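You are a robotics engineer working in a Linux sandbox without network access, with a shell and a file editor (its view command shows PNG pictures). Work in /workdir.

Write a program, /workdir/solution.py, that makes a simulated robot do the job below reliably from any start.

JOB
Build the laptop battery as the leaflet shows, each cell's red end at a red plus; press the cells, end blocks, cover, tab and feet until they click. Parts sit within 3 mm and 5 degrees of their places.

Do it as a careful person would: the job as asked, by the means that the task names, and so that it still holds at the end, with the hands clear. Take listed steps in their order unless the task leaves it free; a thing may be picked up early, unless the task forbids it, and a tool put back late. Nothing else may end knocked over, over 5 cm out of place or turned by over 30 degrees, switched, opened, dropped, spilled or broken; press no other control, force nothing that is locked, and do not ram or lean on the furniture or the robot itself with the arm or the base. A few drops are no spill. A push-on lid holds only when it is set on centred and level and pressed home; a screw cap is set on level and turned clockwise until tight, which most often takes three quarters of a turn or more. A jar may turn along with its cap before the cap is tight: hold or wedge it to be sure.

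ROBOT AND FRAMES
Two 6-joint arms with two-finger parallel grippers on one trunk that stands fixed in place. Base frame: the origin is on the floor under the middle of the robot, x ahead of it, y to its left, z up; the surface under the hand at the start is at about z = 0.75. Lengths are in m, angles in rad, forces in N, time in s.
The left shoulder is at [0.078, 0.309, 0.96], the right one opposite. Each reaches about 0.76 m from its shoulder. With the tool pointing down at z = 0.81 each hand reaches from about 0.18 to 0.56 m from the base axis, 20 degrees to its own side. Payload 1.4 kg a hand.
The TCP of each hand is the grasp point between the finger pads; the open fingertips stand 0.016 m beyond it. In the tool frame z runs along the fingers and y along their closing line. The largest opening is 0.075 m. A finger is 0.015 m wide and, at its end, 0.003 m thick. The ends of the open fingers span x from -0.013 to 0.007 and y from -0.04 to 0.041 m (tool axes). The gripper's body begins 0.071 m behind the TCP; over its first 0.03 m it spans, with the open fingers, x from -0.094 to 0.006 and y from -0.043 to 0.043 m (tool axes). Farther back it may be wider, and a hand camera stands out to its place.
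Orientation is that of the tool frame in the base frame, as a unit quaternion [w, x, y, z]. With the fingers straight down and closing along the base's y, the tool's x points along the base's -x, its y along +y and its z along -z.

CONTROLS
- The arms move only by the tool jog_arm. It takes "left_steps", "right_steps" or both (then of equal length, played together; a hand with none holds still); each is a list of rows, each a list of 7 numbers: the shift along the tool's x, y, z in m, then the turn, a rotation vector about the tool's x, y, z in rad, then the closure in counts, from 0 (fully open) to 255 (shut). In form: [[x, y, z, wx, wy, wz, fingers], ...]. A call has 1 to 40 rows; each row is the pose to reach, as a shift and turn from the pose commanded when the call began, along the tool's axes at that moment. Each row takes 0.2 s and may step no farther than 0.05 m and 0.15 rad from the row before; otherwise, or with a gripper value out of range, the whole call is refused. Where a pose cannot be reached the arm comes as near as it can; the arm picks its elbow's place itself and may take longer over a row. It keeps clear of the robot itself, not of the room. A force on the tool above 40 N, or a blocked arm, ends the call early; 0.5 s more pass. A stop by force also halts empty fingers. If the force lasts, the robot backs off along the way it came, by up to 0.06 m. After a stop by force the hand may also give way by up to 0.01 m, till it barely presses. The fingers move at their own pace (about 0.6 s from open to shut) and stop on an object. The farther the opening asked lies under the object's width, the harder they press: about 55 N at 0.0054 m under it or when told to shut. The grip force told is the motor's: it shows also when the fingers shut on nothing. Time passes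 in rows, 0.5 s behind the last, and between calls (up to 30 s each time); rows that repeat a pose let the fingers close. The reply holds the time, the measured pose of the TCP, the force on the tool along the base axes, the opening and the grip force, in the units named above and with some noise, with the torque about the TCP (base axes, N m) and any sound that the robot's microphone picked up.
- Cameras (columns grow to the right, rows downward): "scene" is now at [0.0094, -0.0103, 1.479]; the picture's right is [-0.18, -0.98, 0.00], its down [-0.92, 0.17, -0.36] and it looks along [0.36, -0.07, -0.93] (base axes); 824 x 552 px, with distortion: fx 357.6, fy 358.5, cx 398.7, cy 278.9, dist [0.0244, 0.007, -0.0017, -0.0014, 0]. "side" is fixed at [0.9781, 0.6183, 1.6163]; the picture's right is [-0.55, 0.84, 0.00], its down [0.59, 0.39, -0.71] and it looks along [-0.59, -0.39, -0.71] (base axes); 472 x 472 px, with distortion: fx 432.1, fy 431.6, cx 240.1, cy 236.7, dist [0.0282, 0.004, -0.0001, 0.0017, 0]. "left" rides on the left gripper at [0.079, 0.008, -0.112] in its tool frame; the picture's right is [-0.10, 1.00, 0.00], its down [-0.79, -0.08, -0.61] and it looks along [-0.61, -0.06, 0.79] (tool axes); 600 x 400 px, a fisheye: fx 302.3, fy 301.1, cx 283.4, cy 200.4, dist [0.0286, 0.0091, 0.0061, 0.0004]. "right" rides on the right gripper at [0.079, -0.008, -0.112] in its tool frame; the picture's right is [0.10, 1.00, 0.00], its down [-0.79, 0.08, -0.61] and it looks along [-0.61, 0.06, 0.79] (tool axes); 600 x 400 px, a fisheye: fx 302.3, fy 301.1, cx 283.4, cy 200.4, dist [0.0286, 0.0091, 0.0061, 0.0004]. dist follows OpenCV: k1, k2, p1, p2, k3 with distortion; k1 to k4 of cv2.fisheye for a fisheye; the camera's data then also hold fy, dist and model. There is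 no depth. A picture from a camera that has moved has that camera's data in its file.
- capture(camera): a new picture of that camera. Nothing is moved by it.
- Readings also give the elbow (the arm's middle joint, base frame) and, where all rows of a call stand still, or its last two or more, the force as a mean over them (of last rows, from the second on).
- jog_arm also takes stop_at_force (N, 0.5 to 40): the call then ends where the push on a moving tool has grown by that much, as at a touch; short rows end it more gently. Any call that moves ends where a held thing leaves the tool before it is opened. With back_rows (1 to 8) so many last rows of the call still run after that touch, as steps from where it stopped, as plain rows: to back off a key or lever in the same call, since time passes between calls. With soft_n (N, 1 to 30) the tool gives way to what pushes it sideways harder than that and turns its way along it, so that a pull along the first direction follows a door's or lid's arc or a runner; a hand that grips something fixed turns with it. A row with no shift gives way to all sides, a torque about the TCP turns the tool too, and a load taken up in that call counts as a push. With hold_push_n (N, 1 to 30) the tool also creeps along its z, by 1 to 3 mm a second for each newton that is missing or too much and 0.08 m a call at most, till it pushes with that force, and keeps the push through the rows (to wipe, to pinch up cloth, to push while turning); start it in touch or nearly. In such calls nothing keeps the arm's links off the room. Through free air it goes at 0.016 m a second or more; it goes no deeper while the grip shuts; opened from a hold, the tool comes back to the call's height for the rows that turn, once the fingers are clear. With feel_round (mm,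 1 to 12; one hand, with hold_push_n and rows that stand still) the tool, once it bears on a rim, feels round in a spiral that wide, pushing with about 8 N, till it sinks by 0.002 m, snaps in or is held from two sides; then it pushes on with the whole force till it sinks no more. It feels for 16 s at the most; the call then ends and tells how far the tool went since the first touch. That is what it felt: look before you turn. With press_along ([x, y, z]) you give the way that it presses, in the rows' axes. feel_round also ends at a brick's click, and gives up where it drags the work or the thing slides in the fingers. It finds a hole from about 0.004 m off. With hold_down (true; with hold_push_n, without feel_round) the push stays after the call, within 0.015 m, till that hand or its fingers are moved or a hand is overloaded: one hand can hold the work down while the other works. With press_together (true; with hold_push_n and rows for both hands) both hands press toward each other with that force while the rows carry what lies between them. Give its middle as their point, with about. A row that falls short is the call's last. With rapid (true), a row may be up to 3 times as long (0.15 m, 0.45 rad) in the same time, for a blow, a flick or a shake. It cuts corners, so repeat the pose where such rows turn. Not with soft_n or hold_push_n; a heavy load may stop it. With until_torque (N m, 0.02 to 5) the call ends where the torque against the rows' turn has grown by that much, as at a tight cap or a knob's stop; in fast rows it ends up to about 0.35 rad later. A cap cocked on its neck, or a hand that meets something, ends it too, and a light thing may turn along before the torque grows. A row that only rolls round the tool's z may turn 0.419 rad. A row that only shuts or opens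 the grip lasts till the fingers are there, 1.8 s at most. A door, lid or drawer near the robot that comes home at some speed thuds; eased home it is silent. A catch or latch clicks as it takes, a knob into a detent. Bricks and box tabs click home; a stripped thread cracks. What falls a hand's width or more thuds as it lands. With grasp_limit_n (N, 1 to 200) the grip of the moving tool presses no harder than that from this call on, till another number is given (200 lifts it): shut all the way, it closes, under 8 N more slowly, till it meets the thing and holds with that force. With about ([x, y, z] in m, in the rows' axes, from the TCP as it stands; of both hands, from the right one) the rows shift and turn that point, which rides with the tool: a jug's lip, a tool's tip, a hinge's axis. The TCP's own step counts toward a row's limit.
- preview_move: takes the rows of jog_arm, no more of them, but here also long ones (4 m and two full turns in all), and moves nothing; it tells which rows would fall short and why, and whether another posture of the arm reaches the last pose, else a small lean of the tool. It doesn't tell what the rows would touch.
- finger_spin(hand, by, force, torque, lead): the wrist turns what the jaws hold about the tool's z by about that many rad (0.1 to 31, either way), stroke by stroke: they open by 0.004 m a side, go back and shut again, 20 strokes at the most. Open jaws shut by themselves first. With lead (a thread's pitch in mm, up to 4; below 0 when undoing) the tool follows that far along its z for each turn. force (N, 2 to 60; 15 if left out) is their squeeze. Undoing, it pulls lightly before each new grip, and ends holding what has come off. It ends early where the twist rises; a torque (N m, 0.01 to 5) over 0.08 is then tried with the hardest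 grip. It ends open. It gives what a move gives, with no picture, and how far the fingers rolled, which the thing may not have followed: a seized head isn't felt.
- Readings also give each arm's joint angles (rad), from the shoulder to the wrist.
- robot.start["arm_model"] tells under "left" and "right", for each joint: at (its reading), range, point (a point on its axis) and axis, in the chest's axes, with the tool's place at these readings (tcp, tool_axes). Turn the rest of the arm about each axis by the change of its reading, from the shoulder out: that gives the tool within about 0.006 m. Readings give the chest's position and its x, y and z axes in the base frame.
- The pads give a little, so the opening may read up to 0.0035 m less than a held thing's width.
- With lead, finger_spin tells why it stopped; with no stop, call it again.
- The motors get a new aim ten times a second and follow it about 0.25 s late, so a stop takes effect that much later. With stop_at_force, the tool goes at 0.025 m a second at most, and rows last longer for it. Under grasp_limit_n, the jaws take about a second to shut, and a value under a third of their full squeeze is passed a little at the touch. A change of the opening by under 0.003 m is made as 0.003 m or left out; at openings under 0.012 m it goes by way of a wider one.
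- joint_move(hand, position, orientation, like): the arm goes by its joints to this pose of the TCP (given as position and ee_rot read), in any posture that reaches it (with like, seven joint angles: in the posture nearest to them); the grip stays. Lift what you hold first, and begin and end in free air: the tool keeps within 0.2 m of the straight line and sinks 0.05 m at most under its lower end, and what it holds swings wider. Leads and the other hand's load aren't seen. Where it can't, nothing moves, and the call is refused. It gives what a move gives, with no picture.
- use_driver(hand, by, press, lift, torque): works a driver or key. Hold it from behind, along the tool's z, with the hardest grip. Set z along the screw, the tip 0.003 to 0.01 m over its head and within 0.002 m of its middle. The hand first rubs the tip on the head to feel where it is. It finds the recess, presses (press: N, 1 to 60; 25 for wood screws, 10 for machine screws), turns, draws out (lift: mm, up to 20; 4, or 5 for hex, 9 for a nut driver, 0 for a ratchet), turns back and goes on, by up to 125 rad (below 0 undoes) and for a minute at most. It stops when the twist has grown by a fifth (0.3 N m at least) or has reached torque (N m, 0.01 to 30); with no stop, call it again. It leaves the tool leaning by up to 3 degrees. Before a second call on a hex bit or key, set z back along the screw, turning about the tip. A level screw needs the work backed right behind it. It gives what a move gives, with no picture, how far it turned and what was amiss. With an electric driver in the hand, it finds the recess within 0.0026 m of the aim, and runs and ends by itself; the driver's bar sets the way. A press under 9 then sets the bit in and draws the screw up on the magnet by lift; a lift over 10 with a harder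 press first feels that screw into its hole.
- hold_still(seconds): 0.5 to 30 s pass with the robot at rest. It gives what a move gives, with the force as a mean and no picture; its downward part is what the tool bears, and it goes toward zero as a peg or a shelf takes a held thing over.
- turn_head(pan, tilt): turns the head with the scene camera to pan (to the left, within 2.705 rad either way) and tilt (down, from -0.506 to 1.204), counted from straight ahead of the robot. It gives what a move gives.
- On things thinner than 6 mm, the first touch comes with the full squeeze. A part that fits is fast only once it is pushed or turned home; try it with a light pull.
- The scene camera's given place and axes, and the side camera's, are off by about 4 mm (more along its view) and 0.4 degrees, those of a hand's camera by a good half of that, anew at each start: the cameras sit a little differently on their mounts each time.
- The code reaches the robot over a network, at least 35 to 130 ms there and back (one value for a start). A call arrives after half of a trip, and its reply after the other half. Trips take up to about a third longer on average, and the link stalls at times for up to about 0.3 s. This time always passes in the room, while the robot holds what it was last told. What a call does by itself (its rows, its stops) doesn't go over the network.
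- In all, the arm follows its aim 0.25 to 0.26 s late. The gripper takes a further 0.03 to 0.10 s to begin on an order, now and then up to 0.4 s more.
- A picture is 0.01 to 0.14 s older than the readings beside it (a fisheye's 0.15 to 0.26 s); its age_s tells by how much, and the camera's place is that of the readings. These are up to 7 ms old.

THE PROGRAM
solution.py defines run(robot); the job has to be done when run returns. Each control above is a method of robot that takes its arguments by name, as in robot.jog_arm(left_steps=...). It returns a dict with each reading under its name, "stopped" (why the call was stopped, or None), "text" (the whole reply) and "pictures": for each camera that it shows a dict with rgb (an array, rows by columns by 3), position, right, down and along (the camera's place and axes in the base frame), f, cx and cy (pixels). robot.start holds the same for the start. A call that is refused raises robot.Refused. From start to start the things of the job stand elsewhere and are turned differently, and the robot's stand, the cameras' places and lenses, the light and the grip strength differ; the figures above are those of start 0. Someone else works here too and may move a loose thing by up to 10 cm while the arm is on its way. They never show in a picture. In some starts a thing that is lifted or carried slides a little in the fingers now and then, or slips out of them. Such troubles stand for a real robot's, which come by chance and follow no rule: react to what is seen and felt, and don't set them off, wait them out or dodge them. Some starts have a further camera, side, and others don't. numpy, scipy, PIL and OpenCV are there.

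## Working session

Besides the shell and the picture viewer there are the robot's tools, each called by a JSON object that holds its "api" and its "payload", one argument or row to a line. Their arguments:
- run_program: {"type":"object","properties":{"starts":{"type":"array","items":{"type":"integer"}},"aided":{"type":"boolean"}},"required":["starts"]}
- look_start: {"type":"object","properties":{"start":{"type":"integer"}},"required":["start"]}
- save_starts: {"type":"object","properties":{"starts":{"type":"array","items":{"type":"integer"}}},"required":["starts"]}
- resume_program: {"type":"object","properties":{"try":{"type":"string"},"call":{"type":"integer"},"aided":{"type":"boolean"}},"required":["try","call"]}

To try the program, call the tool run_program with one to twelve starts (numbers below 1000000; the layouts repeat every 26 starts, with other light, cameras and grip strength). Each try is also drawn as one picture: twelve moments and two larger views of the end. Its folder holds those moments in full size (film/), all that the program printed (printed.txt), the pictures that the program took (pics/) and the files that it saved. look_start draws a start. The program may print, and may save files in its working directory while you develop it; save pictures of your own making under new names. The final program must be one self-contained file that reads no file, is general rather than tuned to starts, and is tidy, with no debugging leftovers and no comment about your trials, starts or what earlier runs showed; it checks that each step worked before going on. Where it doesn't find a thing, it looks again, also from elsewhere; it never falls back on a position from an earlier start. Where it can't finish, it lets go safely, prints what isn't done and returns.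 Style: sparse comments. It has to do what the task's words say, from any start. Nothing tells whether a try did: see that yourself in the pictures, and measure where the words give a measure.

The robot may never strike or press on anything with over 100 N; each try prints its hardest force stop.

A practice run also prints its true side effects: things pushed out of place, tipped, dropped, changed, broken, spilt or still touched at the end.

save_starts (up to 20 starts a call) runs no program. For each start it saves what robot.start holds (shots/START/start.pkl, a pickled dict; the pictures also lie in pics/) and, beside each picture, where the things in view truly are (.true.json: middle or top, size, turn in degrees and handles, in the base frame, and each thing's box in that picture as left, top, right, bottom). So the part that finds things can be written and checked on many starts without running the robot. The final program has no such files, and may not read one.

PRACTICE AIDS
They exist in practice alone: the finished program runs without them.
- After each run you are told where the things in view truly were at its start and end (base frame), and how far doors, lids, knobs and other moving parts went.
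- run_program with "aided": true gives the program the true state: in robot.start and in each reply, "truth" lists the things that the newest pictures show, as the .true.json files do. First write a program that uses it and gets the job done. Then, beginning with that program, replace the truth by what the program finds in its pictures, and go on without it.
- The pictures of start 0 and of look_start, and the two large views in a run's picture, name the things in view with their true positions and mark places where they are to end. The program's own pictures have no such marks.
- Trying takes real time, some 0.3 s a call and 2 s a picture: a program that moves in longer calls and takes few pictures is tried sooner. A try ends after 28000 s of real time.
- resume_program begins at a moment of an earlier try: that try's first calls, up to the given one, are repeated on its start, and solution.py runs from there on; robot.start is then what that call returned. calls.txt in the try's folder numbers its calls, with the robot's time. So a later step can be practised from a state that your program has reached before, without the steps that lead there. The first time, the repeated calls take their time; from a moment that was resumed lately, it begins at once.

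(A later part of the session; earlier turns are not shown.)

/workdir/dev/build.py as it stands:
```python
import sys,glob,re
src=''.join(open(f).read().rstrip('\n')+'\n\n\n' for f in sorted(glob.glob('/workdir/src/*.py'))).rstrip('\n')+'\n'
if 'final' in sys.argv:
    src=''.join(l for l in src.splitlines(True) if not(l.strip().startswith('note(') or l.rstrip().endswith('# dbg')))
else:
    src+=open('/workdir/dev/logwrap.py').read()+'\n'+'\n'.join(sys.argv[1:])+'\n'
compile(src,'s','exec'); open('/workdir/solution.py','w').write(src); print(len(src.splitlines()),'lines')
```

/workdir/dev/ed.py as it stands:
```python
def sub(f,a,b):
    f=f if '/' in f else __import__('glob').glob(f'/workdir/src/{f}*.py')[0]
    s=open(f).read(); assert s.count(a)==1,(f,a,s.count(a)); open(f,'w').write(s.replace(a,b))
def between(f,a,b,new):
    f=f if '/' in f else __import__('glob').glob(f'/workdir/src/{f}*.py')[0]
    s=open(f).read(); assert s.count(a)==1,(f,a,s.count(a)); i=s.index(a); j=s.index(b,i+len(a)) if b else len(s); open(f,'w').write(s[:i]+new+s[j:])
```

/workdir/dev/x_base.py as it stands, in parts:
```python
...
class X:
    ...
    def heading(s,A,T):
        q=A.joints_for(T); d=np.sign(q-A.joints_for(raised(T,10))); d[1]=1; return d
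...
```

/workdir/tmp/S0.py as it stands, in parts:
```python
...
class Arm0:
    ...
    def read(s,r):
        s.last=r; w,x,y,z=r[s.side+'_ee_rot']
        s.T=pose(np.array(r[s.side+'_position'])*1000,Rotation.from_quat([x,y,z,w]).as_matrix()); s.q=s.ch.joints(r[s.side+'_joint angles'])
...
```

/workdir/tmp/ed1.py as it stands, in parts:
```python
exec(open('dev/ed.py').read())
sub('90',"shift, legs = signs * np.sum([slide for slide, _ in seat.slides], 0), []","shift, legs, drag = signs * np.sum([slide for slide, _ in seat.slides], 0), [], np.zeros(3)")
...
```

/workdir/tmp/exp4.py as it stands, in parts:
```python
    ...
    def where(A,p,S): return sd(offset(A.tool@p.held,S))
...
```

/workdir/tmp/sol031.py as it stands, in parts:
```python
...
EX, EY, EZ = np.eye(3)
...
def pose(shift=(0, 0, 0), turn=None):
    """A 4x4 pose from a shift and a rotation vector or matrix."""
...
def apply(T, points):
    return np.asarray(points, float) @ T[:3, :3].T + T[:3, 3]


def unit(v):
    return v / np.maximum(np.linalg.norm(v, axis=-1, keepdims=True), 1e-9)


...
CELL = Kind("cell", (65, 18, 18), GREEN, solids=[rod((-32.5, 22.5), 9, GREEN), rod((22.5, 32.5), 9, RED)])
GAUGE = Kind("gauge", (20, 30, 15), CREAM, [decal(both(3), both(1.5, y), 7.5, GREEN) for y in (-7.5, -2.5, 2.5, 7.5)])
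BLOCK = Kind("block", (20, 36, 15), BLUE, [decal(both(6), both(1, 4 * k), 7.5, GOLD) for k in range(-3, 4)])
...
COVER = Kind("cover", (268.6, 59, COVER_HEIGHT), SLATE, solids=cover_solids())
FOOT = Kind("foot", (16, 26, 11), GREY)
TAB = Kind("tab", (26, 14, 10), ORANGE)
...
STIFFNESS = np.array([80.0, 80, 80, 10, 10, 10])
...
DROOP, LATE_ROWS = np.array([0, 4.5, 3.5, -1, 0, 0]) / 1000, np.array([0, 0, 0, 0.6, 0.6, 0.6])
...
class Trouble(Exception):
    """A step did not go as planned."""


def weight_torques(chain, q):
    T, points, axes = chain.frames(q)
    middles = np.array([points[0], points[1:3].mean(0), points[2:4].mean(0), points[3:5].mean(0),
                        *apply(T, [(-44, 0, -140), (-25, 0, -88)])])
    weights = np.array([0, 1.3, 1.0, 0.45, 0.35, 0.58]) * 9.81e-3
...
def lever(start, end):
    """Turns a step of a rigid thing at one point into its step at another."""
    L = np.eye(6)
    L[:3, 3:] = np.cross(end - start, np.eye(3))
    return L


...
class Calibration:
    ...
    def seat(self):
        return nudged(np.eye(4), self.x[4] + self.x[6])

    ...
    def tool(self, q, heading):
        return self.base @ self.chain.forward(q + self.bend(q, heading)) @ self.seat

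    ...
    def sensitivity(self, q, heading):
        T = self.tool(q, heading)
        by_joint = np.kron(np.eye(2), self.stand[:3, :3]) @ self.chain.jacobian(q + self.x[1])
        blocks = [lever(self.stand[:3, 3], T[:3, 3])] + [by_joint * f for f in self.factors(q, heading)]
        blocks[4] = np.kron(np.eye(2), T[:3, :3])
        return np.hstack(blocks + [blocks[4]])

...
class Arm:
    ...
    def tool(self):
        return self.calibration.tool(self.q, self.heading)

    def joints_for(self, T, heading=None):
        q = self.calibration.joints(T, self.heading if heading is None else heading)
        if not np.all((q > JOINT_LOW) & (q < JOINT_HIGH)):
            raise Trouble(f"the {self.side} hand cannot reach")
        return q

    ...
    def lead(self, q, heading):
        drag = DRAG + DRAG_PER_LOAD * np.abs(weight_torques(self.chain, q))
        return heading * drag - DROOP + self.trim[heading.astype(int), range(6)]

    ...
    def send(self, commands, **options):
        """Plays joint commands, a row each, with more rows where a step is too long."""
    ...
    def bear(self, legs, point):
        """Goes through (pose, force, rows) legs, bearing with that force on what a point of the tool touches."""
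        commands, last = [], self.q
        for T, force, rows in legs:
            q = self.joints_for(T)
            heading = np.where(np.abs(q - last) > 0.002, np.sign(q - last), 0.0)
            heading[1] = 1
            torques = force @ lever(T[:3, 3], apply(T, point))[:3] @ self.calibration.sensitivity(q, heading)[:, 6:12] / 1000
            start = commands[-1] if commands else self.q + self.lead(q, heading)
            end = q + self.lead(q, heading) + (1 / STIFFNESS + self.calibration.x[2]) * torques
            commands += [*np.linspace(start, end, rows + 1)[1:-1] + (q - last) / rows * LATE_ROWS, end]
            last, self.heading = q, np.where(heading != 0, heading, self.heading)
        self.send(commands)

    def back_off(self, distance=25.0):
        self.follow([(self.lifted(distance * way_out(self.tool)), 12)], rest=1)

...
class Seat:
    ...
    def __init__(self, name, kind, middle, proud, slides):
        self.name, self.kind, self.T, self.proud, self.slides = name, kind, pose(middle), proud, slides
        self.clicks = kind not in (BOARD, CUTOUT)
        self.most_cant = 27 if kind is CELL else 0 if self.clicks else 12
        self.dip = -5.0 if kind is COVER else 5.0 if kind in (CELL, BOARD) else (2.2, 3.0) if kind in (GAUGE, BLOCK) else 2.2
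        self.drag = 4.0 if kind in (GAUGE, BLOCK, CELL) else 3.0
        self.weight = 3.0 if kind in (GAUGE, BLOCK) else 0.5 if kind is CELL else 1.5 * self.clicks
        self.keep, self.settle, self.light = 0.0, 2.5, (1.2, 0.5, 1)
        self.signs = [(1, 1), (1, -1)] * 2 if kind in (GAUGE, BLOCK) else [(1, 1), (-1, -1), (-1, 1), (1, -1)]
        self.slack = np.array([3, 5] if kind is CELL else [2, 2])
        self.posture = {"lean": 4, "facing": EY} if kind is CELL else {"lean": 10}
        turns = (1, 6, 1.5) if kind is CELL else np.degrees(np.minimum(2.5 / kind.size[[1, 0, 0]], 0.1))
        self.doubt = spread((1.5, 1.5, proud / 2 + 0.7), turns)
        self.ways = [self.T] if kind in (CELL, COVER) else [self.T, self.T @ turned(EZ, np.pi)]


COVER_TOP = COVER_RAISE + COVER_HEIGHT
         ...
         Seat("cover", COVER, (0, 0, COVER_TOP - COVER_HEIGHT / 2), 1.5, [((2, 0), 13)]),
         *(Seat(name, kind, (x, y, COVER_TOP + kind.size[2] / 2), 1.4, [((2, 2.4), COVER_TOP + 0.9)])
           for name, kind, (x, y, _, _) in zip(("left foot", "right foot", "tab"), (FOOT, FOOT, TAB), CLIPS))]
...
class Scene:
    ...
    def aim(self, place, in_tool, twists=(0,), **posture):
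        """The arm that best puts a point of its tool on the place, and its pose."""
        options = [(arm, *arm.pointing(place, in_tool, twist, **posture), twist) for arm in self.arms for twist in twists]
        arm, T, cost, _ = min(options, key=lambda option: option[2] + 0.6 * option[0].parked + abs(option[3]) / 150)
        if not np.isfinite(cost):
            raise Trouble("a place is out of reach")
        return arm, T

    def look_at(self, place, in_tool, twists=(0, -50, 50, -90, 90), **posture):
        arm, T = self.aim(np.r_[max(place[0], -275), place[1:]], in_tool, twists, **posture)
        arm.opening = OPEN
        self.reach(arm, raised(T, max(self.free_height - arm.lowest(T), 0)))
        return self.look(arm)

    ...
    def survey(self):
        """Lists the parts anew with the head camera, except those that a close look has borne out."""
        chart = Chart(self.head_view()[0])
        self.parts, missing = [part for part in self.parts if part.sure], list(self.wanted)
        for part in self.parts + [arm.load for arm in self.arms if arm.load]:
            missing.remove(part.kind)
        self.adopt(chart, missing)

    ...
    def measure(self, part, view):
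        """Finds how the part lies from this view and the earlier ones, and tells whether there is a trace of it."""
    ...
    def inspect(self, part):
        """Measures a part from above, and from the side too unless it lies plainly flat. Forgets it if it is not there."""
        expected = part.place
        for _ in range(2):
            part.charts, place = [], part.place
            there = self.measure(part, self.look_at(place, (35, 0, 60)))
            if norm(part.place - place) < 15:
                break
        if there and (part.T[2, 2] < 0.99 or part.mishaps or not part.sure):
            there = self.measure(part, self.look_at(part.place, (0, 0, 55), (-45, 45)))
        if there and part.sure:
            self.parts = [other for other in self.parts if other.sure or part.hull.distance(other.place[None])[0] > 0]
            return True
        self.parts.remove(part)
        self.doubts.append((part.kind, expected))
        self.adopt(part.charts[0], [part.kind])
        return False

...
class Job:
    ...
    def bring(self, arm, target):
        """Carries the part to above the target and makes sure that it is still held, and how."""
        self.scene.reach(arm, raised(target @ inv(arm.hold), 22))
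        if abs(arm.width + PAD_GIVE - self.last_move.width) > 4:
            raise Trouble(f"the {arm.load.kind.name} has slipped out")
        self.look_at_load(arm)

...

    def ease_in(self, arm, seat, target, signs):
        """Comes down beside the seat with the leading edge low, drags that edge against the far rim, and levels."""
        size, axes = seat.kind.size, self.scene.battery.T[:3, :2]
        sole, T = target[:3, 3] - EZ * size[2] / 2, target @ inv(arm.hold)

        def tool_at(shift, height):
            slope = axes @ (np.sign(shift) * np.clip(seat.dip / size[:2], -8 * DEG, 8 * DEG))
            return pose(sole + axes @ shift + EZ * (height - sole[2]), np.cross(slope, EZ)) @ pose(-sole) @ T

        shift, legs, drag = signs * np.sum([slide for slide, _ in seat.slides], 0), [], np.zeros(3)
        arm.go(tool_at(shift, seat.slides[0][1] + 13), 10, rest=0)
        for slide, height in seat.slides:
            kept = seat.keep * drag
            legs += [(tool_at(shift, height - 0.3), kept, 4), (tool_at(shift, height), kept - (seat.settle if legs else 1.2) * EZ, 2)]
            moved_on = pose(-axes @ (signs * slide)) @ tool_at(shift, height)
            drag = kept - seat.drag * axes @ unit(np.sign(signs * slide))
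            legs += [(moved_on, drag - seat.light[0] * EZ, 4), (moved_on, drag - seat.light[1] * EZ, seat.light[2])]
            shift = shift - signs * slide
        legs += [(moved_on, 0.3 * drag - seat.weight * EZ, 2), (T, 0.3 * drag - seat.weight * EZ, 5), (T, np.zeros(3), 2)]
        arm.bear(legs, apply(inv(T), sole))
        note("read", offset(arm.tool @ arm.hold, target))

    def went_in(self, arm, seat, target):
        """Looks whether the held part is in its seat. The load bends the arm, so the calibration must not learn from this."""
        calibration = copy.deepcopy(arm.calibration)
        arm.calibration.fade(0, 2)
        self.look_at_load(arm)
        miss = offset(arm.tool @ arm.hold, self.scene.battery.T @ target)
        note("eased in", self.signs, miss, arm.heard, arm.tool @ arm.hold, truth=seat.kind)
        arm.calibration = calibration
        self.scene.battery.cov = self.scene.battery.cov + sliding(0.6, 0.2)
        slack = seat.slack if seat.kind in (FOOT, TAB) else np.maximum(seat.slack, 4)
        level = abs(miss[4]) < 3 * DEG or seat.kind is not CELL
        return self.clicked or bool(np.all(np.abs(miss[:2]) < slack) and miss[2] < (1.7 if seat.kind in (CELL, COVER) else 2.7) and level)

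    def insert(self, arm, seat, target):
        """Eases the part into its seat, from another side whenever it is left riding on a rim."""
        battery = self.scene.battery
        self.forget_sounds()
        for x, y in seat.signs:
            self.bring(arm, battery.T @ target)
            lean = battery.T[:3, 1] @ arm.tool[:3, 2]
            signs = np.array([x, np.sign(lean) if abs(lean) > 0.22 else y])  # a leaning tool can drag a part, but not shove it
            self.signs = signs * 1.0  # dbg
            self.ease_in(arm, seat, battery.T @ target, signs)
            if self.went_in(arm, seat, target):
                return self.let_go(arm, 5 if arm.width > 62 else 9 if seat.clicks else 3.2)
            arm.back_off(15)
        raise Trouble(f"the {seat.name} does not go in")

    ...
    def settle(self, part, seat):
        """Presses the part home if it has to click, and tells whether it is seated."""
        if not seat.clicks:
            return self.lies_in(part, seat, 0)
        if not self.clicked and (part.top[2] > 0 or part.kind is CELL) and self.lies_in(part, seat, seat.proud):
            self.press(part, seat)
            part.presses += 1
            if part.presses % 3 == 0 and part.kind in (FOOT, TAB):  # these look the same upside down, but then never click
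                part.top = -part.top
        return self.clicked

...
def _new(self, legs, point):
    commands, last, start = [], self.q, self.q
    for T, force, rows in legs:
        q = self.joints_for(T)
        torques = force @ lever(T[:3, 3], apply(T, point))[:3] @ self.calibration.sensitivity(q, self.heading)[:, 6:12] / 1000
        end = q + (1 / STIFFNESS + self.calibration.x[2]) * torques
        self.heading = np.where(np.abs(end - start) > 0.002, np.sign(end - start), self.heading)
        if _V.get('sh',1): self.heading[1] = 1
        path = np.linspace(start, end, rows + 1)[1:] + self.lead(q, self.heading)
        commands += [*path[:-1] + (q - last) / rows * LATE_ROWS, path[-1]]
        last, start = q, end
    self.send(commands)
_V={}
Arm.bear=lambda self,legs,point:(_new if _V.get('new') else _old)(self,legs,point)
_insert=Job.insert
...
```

```bash
cd /workdir && cat src/30_solid.py && sed -n 1,75p src/50_vision.py && cat dev/common.py dev/logwrap.py
```

```text
# ---------------------------------------------------------------- solids

class Solid:
    """A coloured convex body, used both to predict pictures and to keep clear of things."""

    def __init__(self, corners, colour):
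        self.corners, self.colour = np.array(corners, float), colour
        hull = ConvexHull(self.corners)
        _, first, face = np.unique(hull.equations.round(4) + 0.0, axis=0, return_index=True, return_inverse=True)
        self.normals, self.offsets = hull.equations[first, :3], hull.equations[first, 3]
        self.edges = np.array([[*np.delete(simplex, k), face[i], face[j]]
                               for i, simplex in enumerate(hull.simplices)
                               for k, j in enumerate(hull.neighbors[i]) if face[i] < face[j]])
        self.sharp = np.sum(self.normals[self.edges[:, 2]] * self.normals[self.edges[:, 3]], 1) < 0.5
        self.middle = self.corners.mean(0)
        self.radius = norm(self.corners - self.middle).max()

    def moved(self, T):
        new = copy.copy(self)
        new.corners, new.middle = apply(T, self.corners), apply(T, self.middle)
        new.normals = self.normals @ T[:3, :3].T
        new.offsets = self.offsets - new.normals @ T[:3, 3]
        return new

    def distance(self, points):
        return (self.normals @ points.T + self.offsets[:, None]).max(0)

    def edges_from(self, eye):
        front = (self.normals @ eye + self.offsets > 0)[self.edges[:, 2:]]
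        return self.corners[self.edges[(front[:, 0] != front[:, 1]) | (front[:, 0] & self.sharp), :2]]


def box(x, y, z, colour=None):
    return Solid(list(itertools.product(x, y, z)), colour)


def both(half, middle=0.0):
    return middle - half, middle + half


def rounded_box(x, y, z, cut, colour):
    ring = [*itertools.product(both(x), both(y - cut)), *itertools.product(both(x - cut), both(y))]
    return Solid([(*p, h) for p in ring for h in z], colour)


def rod(x, radius, colour):
    angles = np.arange(24) * np.pi / 12
    return Solid([(end, radius * np.cos(a), radius * np.sin(a)) for end in x for a in angles], colour)


def moved(solids, T):
    return [solid.moved(T) for solid in solids]


def shade(normals):
    return 0.5 + 0.5 * np.maximum(normals[..., 2:], -0.2)


def cast(solids, eye, rays):
    """Depth, shaded colour (NaN where unknown) and index of the first solid on each ray."""
    depth, colour, index = np.full(len(rays), np.inf), np.full((len(rays), 3), np.nan), np.full(len(rays), -1)
    for i, solid in enumerate(solids):
        toward = solid.middle - eye
        near = np.flatnonzero(toward @ toward - (rays @ toward) ** 2 < solid.radius ** 2)
        if not len(near):
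            continue
        slope = solid.normals @ rays[near].T + 1e-12
        reach = -(solid.normals @ eye + solid.offsets)[:, None] / slope
        entries = np.where(slope < 0, reach, -np.inf)
        enter = entries.max(0)
        hit = (enter > 0) & (enter < np.where(slope > 0, reach, np.inf).min(0)) & (enter < depth[near])
        depth[near[hit]], index[near[hit]] = enter[hit], i
        light = shade(solid.normals[entries[:, hit].argmax(0)])
        colour[near[hit]] = np.nan if solid.colour is None else light * solid.colour
    return depth, colour, index


def clearance(points, solids, enough=30.0):
    """The least distance of the points from the solids, negative inside, at most `enough`."""
    low, high = points.min(0), points.max(0)
    for solid in solids:
        if np.all(solid.corners.min(0) < high + max(enough, 0)) and np.all(solid.corners.max(0) > low - max(enough, 0)):
            enough = min(enough, solid.distance(points).min())
    return enough


# ---------------------------------------------------------------- vision

TONE_AXES = np.array([[1 / 3, 1 / 3, 1 / 3], [1.3, 0, -1.3], [-0.75, 1.5, -0.75]], np.float32)


def tone(rgb):
    """Log brightness, warmth and greenness: their differences do not depend on the light."""
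    return np.log(rgb + 10) @ TONE_AXES.T


def told_pose(picture):
    axes = np.column_stack([picture["right"], picture["down"], picture["along"]])
    return pose(np.array(picture["position"]) * 1000, Rotation.from_matrix(axes).as_matrix())


class View:
    """A picture, its lens and the camera's pose T."""

    def __init__(self, picture, T):
        self.rgb, self.T = np.asarray(picture["rgb"], np.float32), T
        self.focal = np.array([picture["f"], picture.get("fy", picture["f"])])
        self.centre = np.array([picture["cx"], picture["cy"]])
        self.lens = np.array(picture.get("dist", np.zeros(5)))
        self.fisheye = picture.get("model") == "fisheye"
        self.hidden = np.zeros(self.rgb.shape[:2], np.uint8)

    @property
    def eye(self):
        return self.T[:3, 3]

    def project(self, points):
        x, y, z = np.moveaxis((points - self.eye) @ self.T[:3, :3], -1, 0)
        k = self.lens
        if self.fisheye:
            r = np.maximum(np.hypot(x, y), 1e-9)
            angle = np.arctan2(r, z)
            scale = angle * np.polyval([*k[::-1], 1], angle ** 2) / r
            return np.stack([x * scale, y * scale], -1) * self.focal + self.centre
        x, y = np.clip([x, y] / np.maximum(z, 1e-6), -3, 3)
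        r2 = x * x + y * y
        scale = np.polyval([k[4], k[1], k[0], 1], r2) + 2 * (k[2] * y + k[3] * x)
        return np.stack([x * scale + k[3] * r2, y * scale + k[2] * r2], -1) * self.focal + self.centre

    def hide(self, solids, margin):
        """Marks the pixels that the solids cover."""
        self.hidden[:] = 0
        for solid in solids:
            ends = solid.corners[solid.edges[:, :2]]
            pixels = self.project(np.linspace(ends[:, 0], ends[:, 1], 5).reshape(-1, 3))
            cv2.fillConvexPoly(self.hidden, cv2.convexHull(np.clip(pixels, -3000, 3000).round().astype(np.int32)), 1)
        self.hidden = cv2.dilate(self.hidden, np.ones((2 * margin + 1,) * 2, np.uint8))

    def sample(self, pixels):
        """Colours at a 2-d array of pixels, and which of them are in clear view."""
        pixels = pixels.astype(np.float32)
        rgb = cv2.remap(self.rgb, pixels, None, cv2.INTER_LINEAR, borderMode=cv2.BORDER_REPLICATE)
        return rgb, cv2.remap(self.hidden, pixels, None, cv2.INTER_NEAREST, borderValue=1) == 0


class Outline:
    """Points on the visible edges of some solids, and the picture's profile across each."""

    def __init__(self, view, solids, others, pivot, cov, spacing):
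        ends = np.concatenate([solid.edges_from(view.eye) for solid in solids])
        along = ends[:, 1] - ends[:, 0]
        nearest = np.clip(np.sum((view.eye - ends[:, 0]) * along, 1) / norm(along) ** 2, 0, 1)
        distance = norm(ends[:, 0] + nearest[:, None] * along - view.eye)
        count = np.round(norm(along) * view.focal[0] / distance / spacing + 0.2).astype(int)
        edge = np.repeat(np.arange(len(ends)), count)
        share = (np.arange(len(edge)) - (np.cumsum(count) - count)[edge] + 0.5) / count[edge]
        points, along = ends[edge, 0] + share[:, None] * along[edge], unit(along[edge])
        pixels = view.project(points)
        tangent = unit(view.project(points + 0.1 * along) - pixels)
        cells = np.c_[pixels // (0.8 * spacing), np.abs(tangent[:, 0]) > 0.7]
        keep = np.unique(cells, axis=0, return_index=True)[1]
import sys,glob,pickle,time; sys.path+=['/workdir/dev','/workdir/tmp']
for _f in sorted(glob.glob('/workdir/src/*.py')): exec(compile(open(_f).read(),_f,'exec'))
from truth import load,inwork,workframe
from rd import readlog,rundir
np.set_printoptions(suppress=True,precision=2,linewidth=200)
KINDS_BY={k.name:k for k in (CELL,GAUGE,BLOCK,BOARD,CUTOUT,COVER,FOOT,TAB)}
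FR={s:(M0,M,vT) for s,M0,M,vT in pickle.load(open('/workdir/tmp/frames.pkl','rb'))}
def start(s): return pickle.load(open(f'/workdir/shots/{s}/start.pkl','rb'))
def fmt(T): return np.r_[T[:3,3],Rotation.from_matrix(T[:3,:3]).as_euler('xyz',degrees=True)]
def draw(view,solids,others=(),k=2,col=(0,255,255),im=None):
    if im is None: im=cv2.resize((255*(np.clip(view.rgb[:,:,::-1],0,255)/255)**.75).astype(np.uint8),None,fx=k,fy=k,interpolation=cv2.INTER_CUBIC)
    o=Outline(view,list(solids),list(others),np.zeros(3),np.zeros((6,6)),1.0)
    for p in o.pixels:
        x,y=np.round((p+.5)*k-.5).astype(int); im[y,x]=col
    return im
HV=pickle.load(open('/workdir/tmp/handviews.pkl','rb'))
def views(s):
    st=start(s); M0,M,vT=FR[s]; out={}
    out['scene']=View(st['pictures']['scene'],vT)
    hide=[]
    for cam in ('left','right'):
        T,tool,sc,n=HV[s,cam]
        hide+=moved(hand_solids(75),tool)
        if n>300:
            v=View(st['pictures'][cam],T); v.hide(moved(hand_solids(75)[:5],tool),6); out[cam]=v
    out['scene'].hide(hide,4)
    return out
def trueparts(s):
    return [(KINDS_BY[n],pose(c,EZ*y*DEG),t) for n,c,y,t in inwork(load(s),FR[s][0]) if n!='shell']
def loadviews(run):
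    out=[]
    with open(rundir(run)+'/views.pkl','rb') as f:
        while True:
            try: tag,d,extra=pickle.load(f)
            except Exception: break
            v=View.__new__(View); v.__dict__=d; v.rgb=v.rgb.astype(np.float32); out.append((tag,v,extra))
    return out
def closeup(v,c,r=30,n=200,tag='',solids=None):
    z=unit(c-v.eye); x=unit(EX-z*z[0]); y=np.cross(z,x); g=np.linspace(-r,r,n)
    im=cv2.remap(v.rgb,v.project(c+g[None,:,None]*x+g[:,None,None]*y).astype(np.float32),None,cv2.INTER_CUBIC)[...,::-1].clip(0,255).astype(np.uint8).copy()
    for s in solids or []:
        for e in s.edges_from(v.eye):
            d=e-v.eye; p=np.c_[d@x,d@y]/(d@z)[:,None]*norm(c-v.eye); p=((p/r+1)/2*(n-1)*16).round().astype(int); cv2.line(im,tuple(p[0]),tuple(p[1]),(255,0,255),1,cv2.LINE_AA,4)
    cv2.putText(im,tag,(2,12),0,.42,(0,0,0),3); cv2.putText(im,tag,(2,12),0,.42,(255,255,255)); return im
def sheet(ims,path='/workdir/tmp/o1.png',cols=7):
    ims=list(ims)
    while len(ims)%cols: ims.append(ims[0]*0)
    cv2.imwrite(path,np.vstack([np.hstack(ims[i:i+cols]) for i in range(0,len(ims),cols)]))
def note(*a,**k): pass
def runviews(run):
    L=readlog(run); out={}
    with open(rundir(run)+'/vposes.pkl','rb') as f:
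        while True:
            try: n,T,h=pickle.load(f)
            except Exception: break
            v=View(list(L[n][2]['pictures'].values())[0],T); v.hidden=np.unpackbits(h)[:v.hidden.size].reshape(v.hidden.shape); out[n]=v
    return out


# ======== development only ========
import pickle as _pk, time as _tm
class _Log:
    def __init__(s, robot):
        s._r = robot; s.start = robot.start; s.Refused = robot.Refused; s.n = 0; s.old = []; s.truth = s.M = s.yaw = None; s.t = 0
        if globals().get('_REPLAY'):
            import sys; sys.path += ['/workdir/dev']
            from rd import readlog
            s.old = readlog(_REPLAY[0])[:_REPLAY[1] + 1]; s.start = s.old[0][2]
        s.f = open('log.pkl', 'wb'); s._put('start', {}, s.start)
    def _put(s, name, kw, r):
        if isinstance(r, dict):
            s.t = r.get('time_s', s.t)
            if r.get('pictures'): s.truth = r.get('truth')
            r = dict(r); r['pictures'] = {c: dict(p, rgb=cv2.imencode('.png', p['rgb'])[1]) for c, p in (r.get('pictures') or {}).items()}
        _pk.dump((name, kw, r), s.f); s.f.flush()
    def __getattr__(s, name):
        def call(**kw):
            s.n += 1
            if s.n < len(s.old):
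                assert s.old[s.n][0] == name, ('replay differs', s.n, name)
                r = s.old[s.n][2]; s._put(name, kw, r)
                if s.n == len(s.old) - 1: print('==== live from here')
                if isinstance(r, str): raise s.Refused(r)
                return r
            try: r = getattr(s._r, name)(**kw)
            except s.Refused as e:
                s._put(name, kw, 'REFUSED ' + str(e)); raise
            s._put(name, kw, r); return r
        return call
_run = run
def run(robot):
    global _LOG
    _LOG = _Log(robot); t = _tm.time(); c = _tm.process_time()
    try: _run(_LOG)
    finally: print('calls', _LOG.n, 'sim s', round(_LOG.t), 'MB', __import__('resource').getrusage(0).ru_maxrss // 1024, 'real s', round(_tm.time() - t), 'cpu s', round(_tm.process_time() - c))
import warnings as _w; _w.filterwarnings('ignore', 'Gimbal')
np.set_printoptions(suppress=True, precision=1, linewidth=200)
_NAMES = {'green round cell': 'cell', 'blue contact block': 'block', 'white charge gauge': 'gauge', 'red protection board': 'board', 'yellow thermal cutout': 'cutout', 'black battery cover': 'cover', 'orange release tab': 'tab', 'grey battery foot': 'foot'}
_dbg = None
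def _fmt(a):
    if isinstance(a, np.ndarray) and a.shape == (4, 4): a = np.r_[a[:3, 3], Rotation.from_matrix(a[:3, :3]).as_euler('xyz')]
    if isinstance(a, np.ndarray): return '[' + ' '.join(f'{v:.1f}' for v in (a / [1, 1, 1, DEG, DEG, DEG] if a.shape == (6,) else a.ravel())) + ']'
    return f'{a:.2f}' if isinstance(a, (float, np.floating)) else str(a)
def note(*a, view=None, truth=None):
    global _dbg, _vf
    if _dbg is None: _dbg = open('dbg.txt', 'w', buffering=1); _vf = open('vposes.pkl', 'wb')
    extra = ''
    if view is not None: _pk.dump((_LOG.n, view.T, np.packbits(view.hidden)), _vf); _vf.flush()
    if truth is not None and _LOG.truth:
        mat = [t for t in _LOG.truth if 'mat board' in t['name'] and 'centre' in t]
        if mat: _LOG.M = pose(np.r_[np.array(mat[0]['centre'][:2]) * 1000, 760], EZ * mat[0]['yaw'] * DEG) @ pose((0, 40, 0)); _LOG.yaw = mat[0]['yaw']
        c = [(apply(inv(_LOG.M), np.array(t['centre']) * 1000), t) for t in _LOG.truth if _NAMES.get(t['name']) == truth.name and 'centre' in t and _LOG.M is not None]
        if c:
            p, t = min(c, key=lambda e: norm(e[0] - a[-1][:3, 3])); extra = f"TRUE {_fmt(p)} y{(t.get('yaw', 0) - _LOG.yaw + 180) % 360 - 180:.0f} t{t.get('tilt')}"
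    print(_LOG.n, *map(_fmt, a), extra, file=_dbg)
def skip(job, seat):
    return bool(globals().get('_ONLY')) and not any(seat.name.startswith(n) for n in _ONLY)
```

```bash
cd /workdir && cat > tmp/e1.py <<'EOF'
exec(open('dev/ed.py').read())
between('60','        commands, last = [], self.q\n','    def back_off','''        commands, last, start = [], self.q, self.q
        for T, force, rows in legs:
            q = self.joints_for(T)
            torques = force @ lever(T[:3, 3], apply(T, point))[:3] @ self.calibration.sensitivity(q, self.heading)[:, 6:12] / 1000
            end = q + (1 / STIFFNESS + self.calibration.x[2]) * torques
            self.heading = np.where(np.abs(end - start) > 0.002, np.sign(end - start), self.heading)
            self.heading[1] = 1
            path = np.linspace(start, end, rows + 1)[1:] + self.lead(q, self.heading)
            commands += [*path[:-1] + (q - last) / rows * LATE_ROWS, path[-1]]
            last, start = q, end
        self.send(commands)

''')
sub('60','''    """A step did not go as planned."""

''','''    """A step did not go as planned."""


class OutOfReach(Trouble):
    """A pose was not even tried."""

''')
sub('60','raise Trouble(f"the {self.side} hand cannot reach")','raise OutOfReach(f"the {self.side} hand cannot reach")')
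sub('80','raise Trouble("a place is out of reach")','raise OutOfReach("a place is out of reach")')
sub('80','''            there = self.measure(part, self.look_at(part.place, (0, 0, 55), (-45, 45)))
''','''            with contextlib.suppress(OutOfReach):
                there = self.measure(part, self.look_at(part.place, (0, 0, 55), (-45, 45)))
''')
sub('80','''            missing.remove(part.kind)
''','''            if part.kind in missing:
                missing.remove(part.kind)
''')
sub('70','''        self.keep, self.settle, self.light = 0.0, 2.5, (1.2, 0.5, 1)
        self.signs = [(1, 1), (1, -1)] * 2 if''','''        self.signs = [(1, -1), (1, 1)] * 2 if''')
sub('70','1.4, [((2, 2.4), COVER_TOP + 0.9)])','1.4, [(slide, COVER_TOP + 0.9) for slide in ((0, 3), (2.2, 0))])')
between('90','    def ease_in(self, arm, seat, target, signs):','        size, axes','''    def ease_in(self, arm, seat, target, signs, pull):
        """Comes down beside the seat with the leading edge low, drags that edge against the far rim, and levels."""
''')
between('90','            kept = seat.keep * drag\n','            shift = shift - signs','''            sinking = height < seat.slides[0][1]
            kept = np.zeros(3) if sinking else 0.3 * drag
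            legs += [(tool_at(shift, height - 0.3), kept, 4), (tool_at(shift, height), kept - (2.5 if sinking else 1.2) * EZ, 2)]
            moved_on = pose(-axes @ (signs * slide)) @ tool_at(shift, height)
            drag = kept - pull * axes @ unit(np.sign(signs * slide))
            legs += [(moved_on, drag - 1.2 * EZ, 4), (moved_on, drag - 0.5 * EZ, 1)]
''')
sub('90','''        return self.clicked or bool(np.all(np.abs(miss[:2]) < slack) and miss[2] < (1.7 if seat.kind in (CELL, COVER) else 2.7) and level)
''','''        rim = {FOOT: 1.1, TAB: 1.1, CELL: 1.7, COVER: 1.7}.get(seat.kind, 2.7)
        return self.clicked or bool(np.all(np.abs(miss[:2]) < slack) and miss[2] < rim and level)
''')
between('90','        for x, y in seat.signs:\n','            if self.went_in','''        for attempt, (x, y) in enumerate(seat.signs):
            self.bring(arm, battery.T @ target)
            lean = battery.T[:3, 1] @ arm.tool[:3, 2]
            if abs(lean) > 0.22 and seat.kind not in (GAUGE, BLOCK):  # a leaning tool can drag a part, but hardly shove it
                y = np.sign(lean)
            self.signs = np.array([x, y]) * 1.0  # dbg
            try:
                self.ease_in(arm, seat, battery.T @ target, np.array([x, y]), seat.drag + attempt // 2)
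            except OutOfReach:
                continue
''')
sub('90','part.presses % 3 == 0','part.presses % 2 == 0')
EOF
python3 tmp/e1.py && python3 dev/build.py && ls runs | tail -5; cat dev/d.sh dev/s.sh; ls tmp | head -80
```

```text
2009 lines
031_start35
031_start36
031_start43
031_start50
031_start71
#!/bin/bash
# d.sh run start from to [exclude-regex]
awk -v a=$3 -v b=$4 '$1>=a && $1<=b' /workdir/runs/$(printf %03d $1)_start$2/dbg.txt | grep -Ev "${5:-^$}" | sed 's/-0\.0/0/g; s/\.0\b//g' | cut -c1-150
#!/bin/bash
# s.sh run start from to : short log
/workdir/dev/d.sh $1 $2 $3 $4 "found|look|hold|measure|width|polarity|head view" | tr -d '[]' | awk '$2=="shell"{h=$6+sqrt($7^2)*0.515+sqrt($8^2)*2.34; if(h>2.5) print; next} $2=="refine"{r=$0; next} $2=="in"||$2=="plan"{sub(/ True/,"",r); print r} {print}' | sed "s/'heard: //; s/ take / /; s/ leave / > /" | cut -c1-125
S0.py
a.png
a.txt
a1.py
a2.py
an16.py
b.png
b.txt
b1.py
b2.pkl
b2.py
b3.py
b4.py
b5.py
ba1.py
ba2.py
c1.py
c2.py
c3.py
c4.py
c5.py
cal.pkl
cal2.pkl
cal3.pkl
calviews.pkl
col1.py
col2.py
col3.py
col4.py
col5.py
e.py
e1.py
e2.py
e3.py
ed1.py
ed10.py
ed8.py
ed9.py
exp1.py
exp2.py
exp3.py
exp4.py
exp5.py
exp_m.py
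f1.py
f2.py
f3.py
f4.py
fing.py
fing2.py
frames.pkl
handviews.pkl
j1.pkl
j1.py
j2.py
j3.py
jt.py
kin2.py
m0.png
m1.py
m12.png
m18.png
m24.png
m30.png
m6.png
mont.py
o1.png
o1.py
o2.png
p.pkl
p1.py
p2.py
p3.pkl
p5.py
p6.py
p7.py
q1.py
q2.py
r1.py
s1.py
```

```bash
cd /workdir && dev/d.sh 29 50 425 470 "hold|width" | head -50; echo; dev/d.sh 31 36 236 250 "hold|width"; dev/d.sh 31 36 398 408 "hold|width"; grep -h measure runs/0{2[2-9],3}*/dbg.txt | wc -l
```

```text
425 look r 0.00/0 0.00/0 [0 0 0 0 0 0] 
425 measure foot 0.41 True [364.9 126.5 -2 33.4 -90 0] TRUE [367.1 132.6 -5] y-144 t0
425 refine foot 0.35/120 True [364.4 127.2 -1.9 124.3 -88.6 90.1] TRUE [367.1 132.6 -5] y-144 t0
427 look r 0.00/0 0.00/0 [0 0 0 0 0 0] 
427 measure foot 0.38 True [366.7 132.9 -4.5 0 0 -142.9] TRUE [367.1 132.6 -5] y-144 t0
427 refine foot 0.42/107 True [366.7 133.4 -4.5 0 -0.3 -143.7] TRUE [367.1 132.6 -5] y-144 t0
427 plan right 0.61 True take [362.9 130.7 10.1 -180 31.7 -143.6] leave [86.9 0.3 45.6 -180 32 -0.1] 
430 look r 0.00/0 0.00/0 [0 0 0 0 0 0] 
430 refine foot 0.43/85 True [365.4 132.1 -4.7 -0.1 -0.7 -144] TRUE [367.1 132.6 -5] y-144 t0
431 landed [-1.5 1.8 -0.4 0 0.1 0] 
433 landed [-2.8 1.4 -2 0.1 -0.1 0.4] 
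435 landed [-0.6 0 1.3 0.1 0.1 0.1] 
437 look r 0.56/35 0.00/0 [0.6 -0.6 0 -0.1 0 0] 
441 look r 0.79/104 0.81/253 [0.7 -0.1 0.3 -0.1 -0.1 0] 
443 read [-0.6 2.1 1.3 0.3 -0.1 0.1] 
444 look r 0.77/189 0.76/281 [-0.2 -0.4 0.7 0 0.1 0] 
444 eased in [1 1] [-1.2 1.7 1.7 0.3 0 0.2] [] [81 1.7 32.8 0.3 0 0] TRUE [78.8 2.6 33] y0 t1
449 look r 0.79/351 0.74/422 [-0.1 -0.6 0.1 0 0 0] 
449 shell 0.77/357 0.74/614 [0.2 0 0.4 -0.2 -0.1 -0.3] 
449 refine foot 0.73/84 True [80.2 0 33.1 15.8 -8.4 -7.7] TRUE [78.8 2.6 33] y0 t0
449 in seat [-2.2 0.1 3.5 15.1 -9.4 -6.3] 
449 TROUBLE the right foot is not seated 
451 look r 0.79/345 0.75/415 [-0.1 0.5 0.5 0.1 0.1 -0.1] 
451 shell 0.77/349 0.74/645 [0.1 0 0.4 -0.2 -0.1 -0.3] 
451 refine foot 0.73/85 True [80.2 -0.2 33.1 16 -8.4 -7.2] TRUE [78.8 2.6 33] y0 t0
451 in seat [-2.2 0 3.4 15.4 -9.4 -5.7] 
453 look r 0.83/345 0.78/394 [0.2 -0.8 0 -0.1 0 0] 
453 measure foot 1.57 True [73.7 11.8 15.2 32.3 18.1 4.6] TRUE [78.8 2.6 33] y0 t0
456 head view 0.69 
456 found tab [217.6 -123.9 5 0 0 55] TRUE [218.6 -122.8 5] y-126 t0
459 look r 0.79/175 0.71/93 [-0.5 0 0.1 0 0.1 0.1] 
461 look r 0.71/261 0.70/107 [-0.4 0 -0.1 0 0 0] 
463 look r 0.84/203 0.78/258 [0.2 -0.1 0 0 0 0.1] 
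465 look r 0.61/467 0.69/112 [0.2 0 -0.1 0 -0.1 0] 
467 look r 0.83/359 0.77/373 [-0.1 -0.2 0.1 0 0 0] 
469 look r 0.57/309 0.72/156 [0.4 0.1 -0.1 0 -0.1 0.1] 
469 found foot [-296 -34 8 129.6 -90 0] TRUE [-81.3 0.4 30] y-1 t0

240 look l 0.67/246 0.66/364 [-0.2 0 0.1 0.1 0 0.1] 
240 shell 0.57/209 0.65/530 [-0.8 -0.2 0.4 -0.2 0 -0.1] 
240 refine foot 0.91/74 True [-83.5 2.4 30.9 -0.9 -5.2 179.3] TRUE [-82.8 3.4 32] y-1 t4
240 in seat [-0.5 2.2 1.3 1 5.1 -0.7] 
240 TROUBLE the left foot is not seated 
242 look l 0.62/259 0.69/355 [0 0.6 0.2 0.1 0 0] 
242 shell 0.60/206 0.67/518 [-0.7 -0.2 0.5 -0.2 0.1 -0.1] 
242 refine foot 0.90/77 True [-83.5 2.4 30.8 -0.9 -4.9 179.5] TRUE [-82.8 3.4 32] y-1 t4
242 in seat [-0.5 2.2 1.2 1 4.9 -0.5] 
244 look l 0.77/156 0.71/361 [0 0 0 0 -0.1 0.1] 
244 measure foot 1.59 True [-76.3 12.1 14 33.9 -21.4 -5.6] TRUE [-82.8 3.4 32] y-1 t4
249 look r 0.83/143 0.81/259 [0.4 -0.3 0.3 0 0 -0.1] 
249 measure foot 0.70 True [147.5 83.2 -4.5 0 0 -169.3] TRUE [147.7 83.4 -5] y-170 t0
249 refine foot 0.44/86 True [147.6 83.2 -4.6 1.5 0 -167.8] TRUE [147.7 83.4 -5] y-170 t0
249 plan right 0.95 True take [148.9 76.9 9.1 -180 42.5 -77.8] leave [-83 -6.5 44.5 180 43.9 -90.1] 
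398 press 26 [-0.1 0.4 0.1 -0.5 -0.2 0] [] 
399 press 31 [0.6 0.6 0 -0.2 -0.1 0] [] 
400 press 36 [1.5 0.8 0.3 0 0 -0.1] [] 
403 look r 0.77/197 0.74/428 [0.2 0 -0.1 0 0 0] 
403 measure foot 1.34 True [76.9 8.3 17.4 -35.9 -23 -175.3] TRUE [83.1 -1.3 30] y0 t180
406 head view 0.55 
406 found cell [-183.6 -40.4 9 0 0 -1] TRUE [-181.2 -39.5 9] y0 t5
406 found cell [-181.8 -97.8 9 0 0 -179.8] TRUE [-182.2 -96.5 9] y-180 t3
406 found cell [-183.3 17.5 9 0 0 -1.5] TRUE [-181.2 18.6 9] y0 t5
406 found cell [-279.7 -99.2 9 0 0 -1.5] TRUE [-277.4 -97.6 9] y0 t5
406 found cell [-278.9 -41 9 0 0 -179] TRUE [-277.4 -39.5 9] y-180 t5
406 found cell [-295.6 48.1 9 0 0 -43.3] TRUE [-292.8 47.4 10] y-44 t9
406 found tab [-10.7 -168.6 -5 0 0 -166.9] TRUE [-10.7 -167.6 -5] y-168 t0
406 found cutout [50.9 -166.8 -1 0 0 -157.9] TRUE [50.4 -166.8 -1] y-158 t0
406 found board [352.3 -131.3 -1 0 0 57.7] TRUE [351.6 -132.5 -1] y57 t0
1266
```

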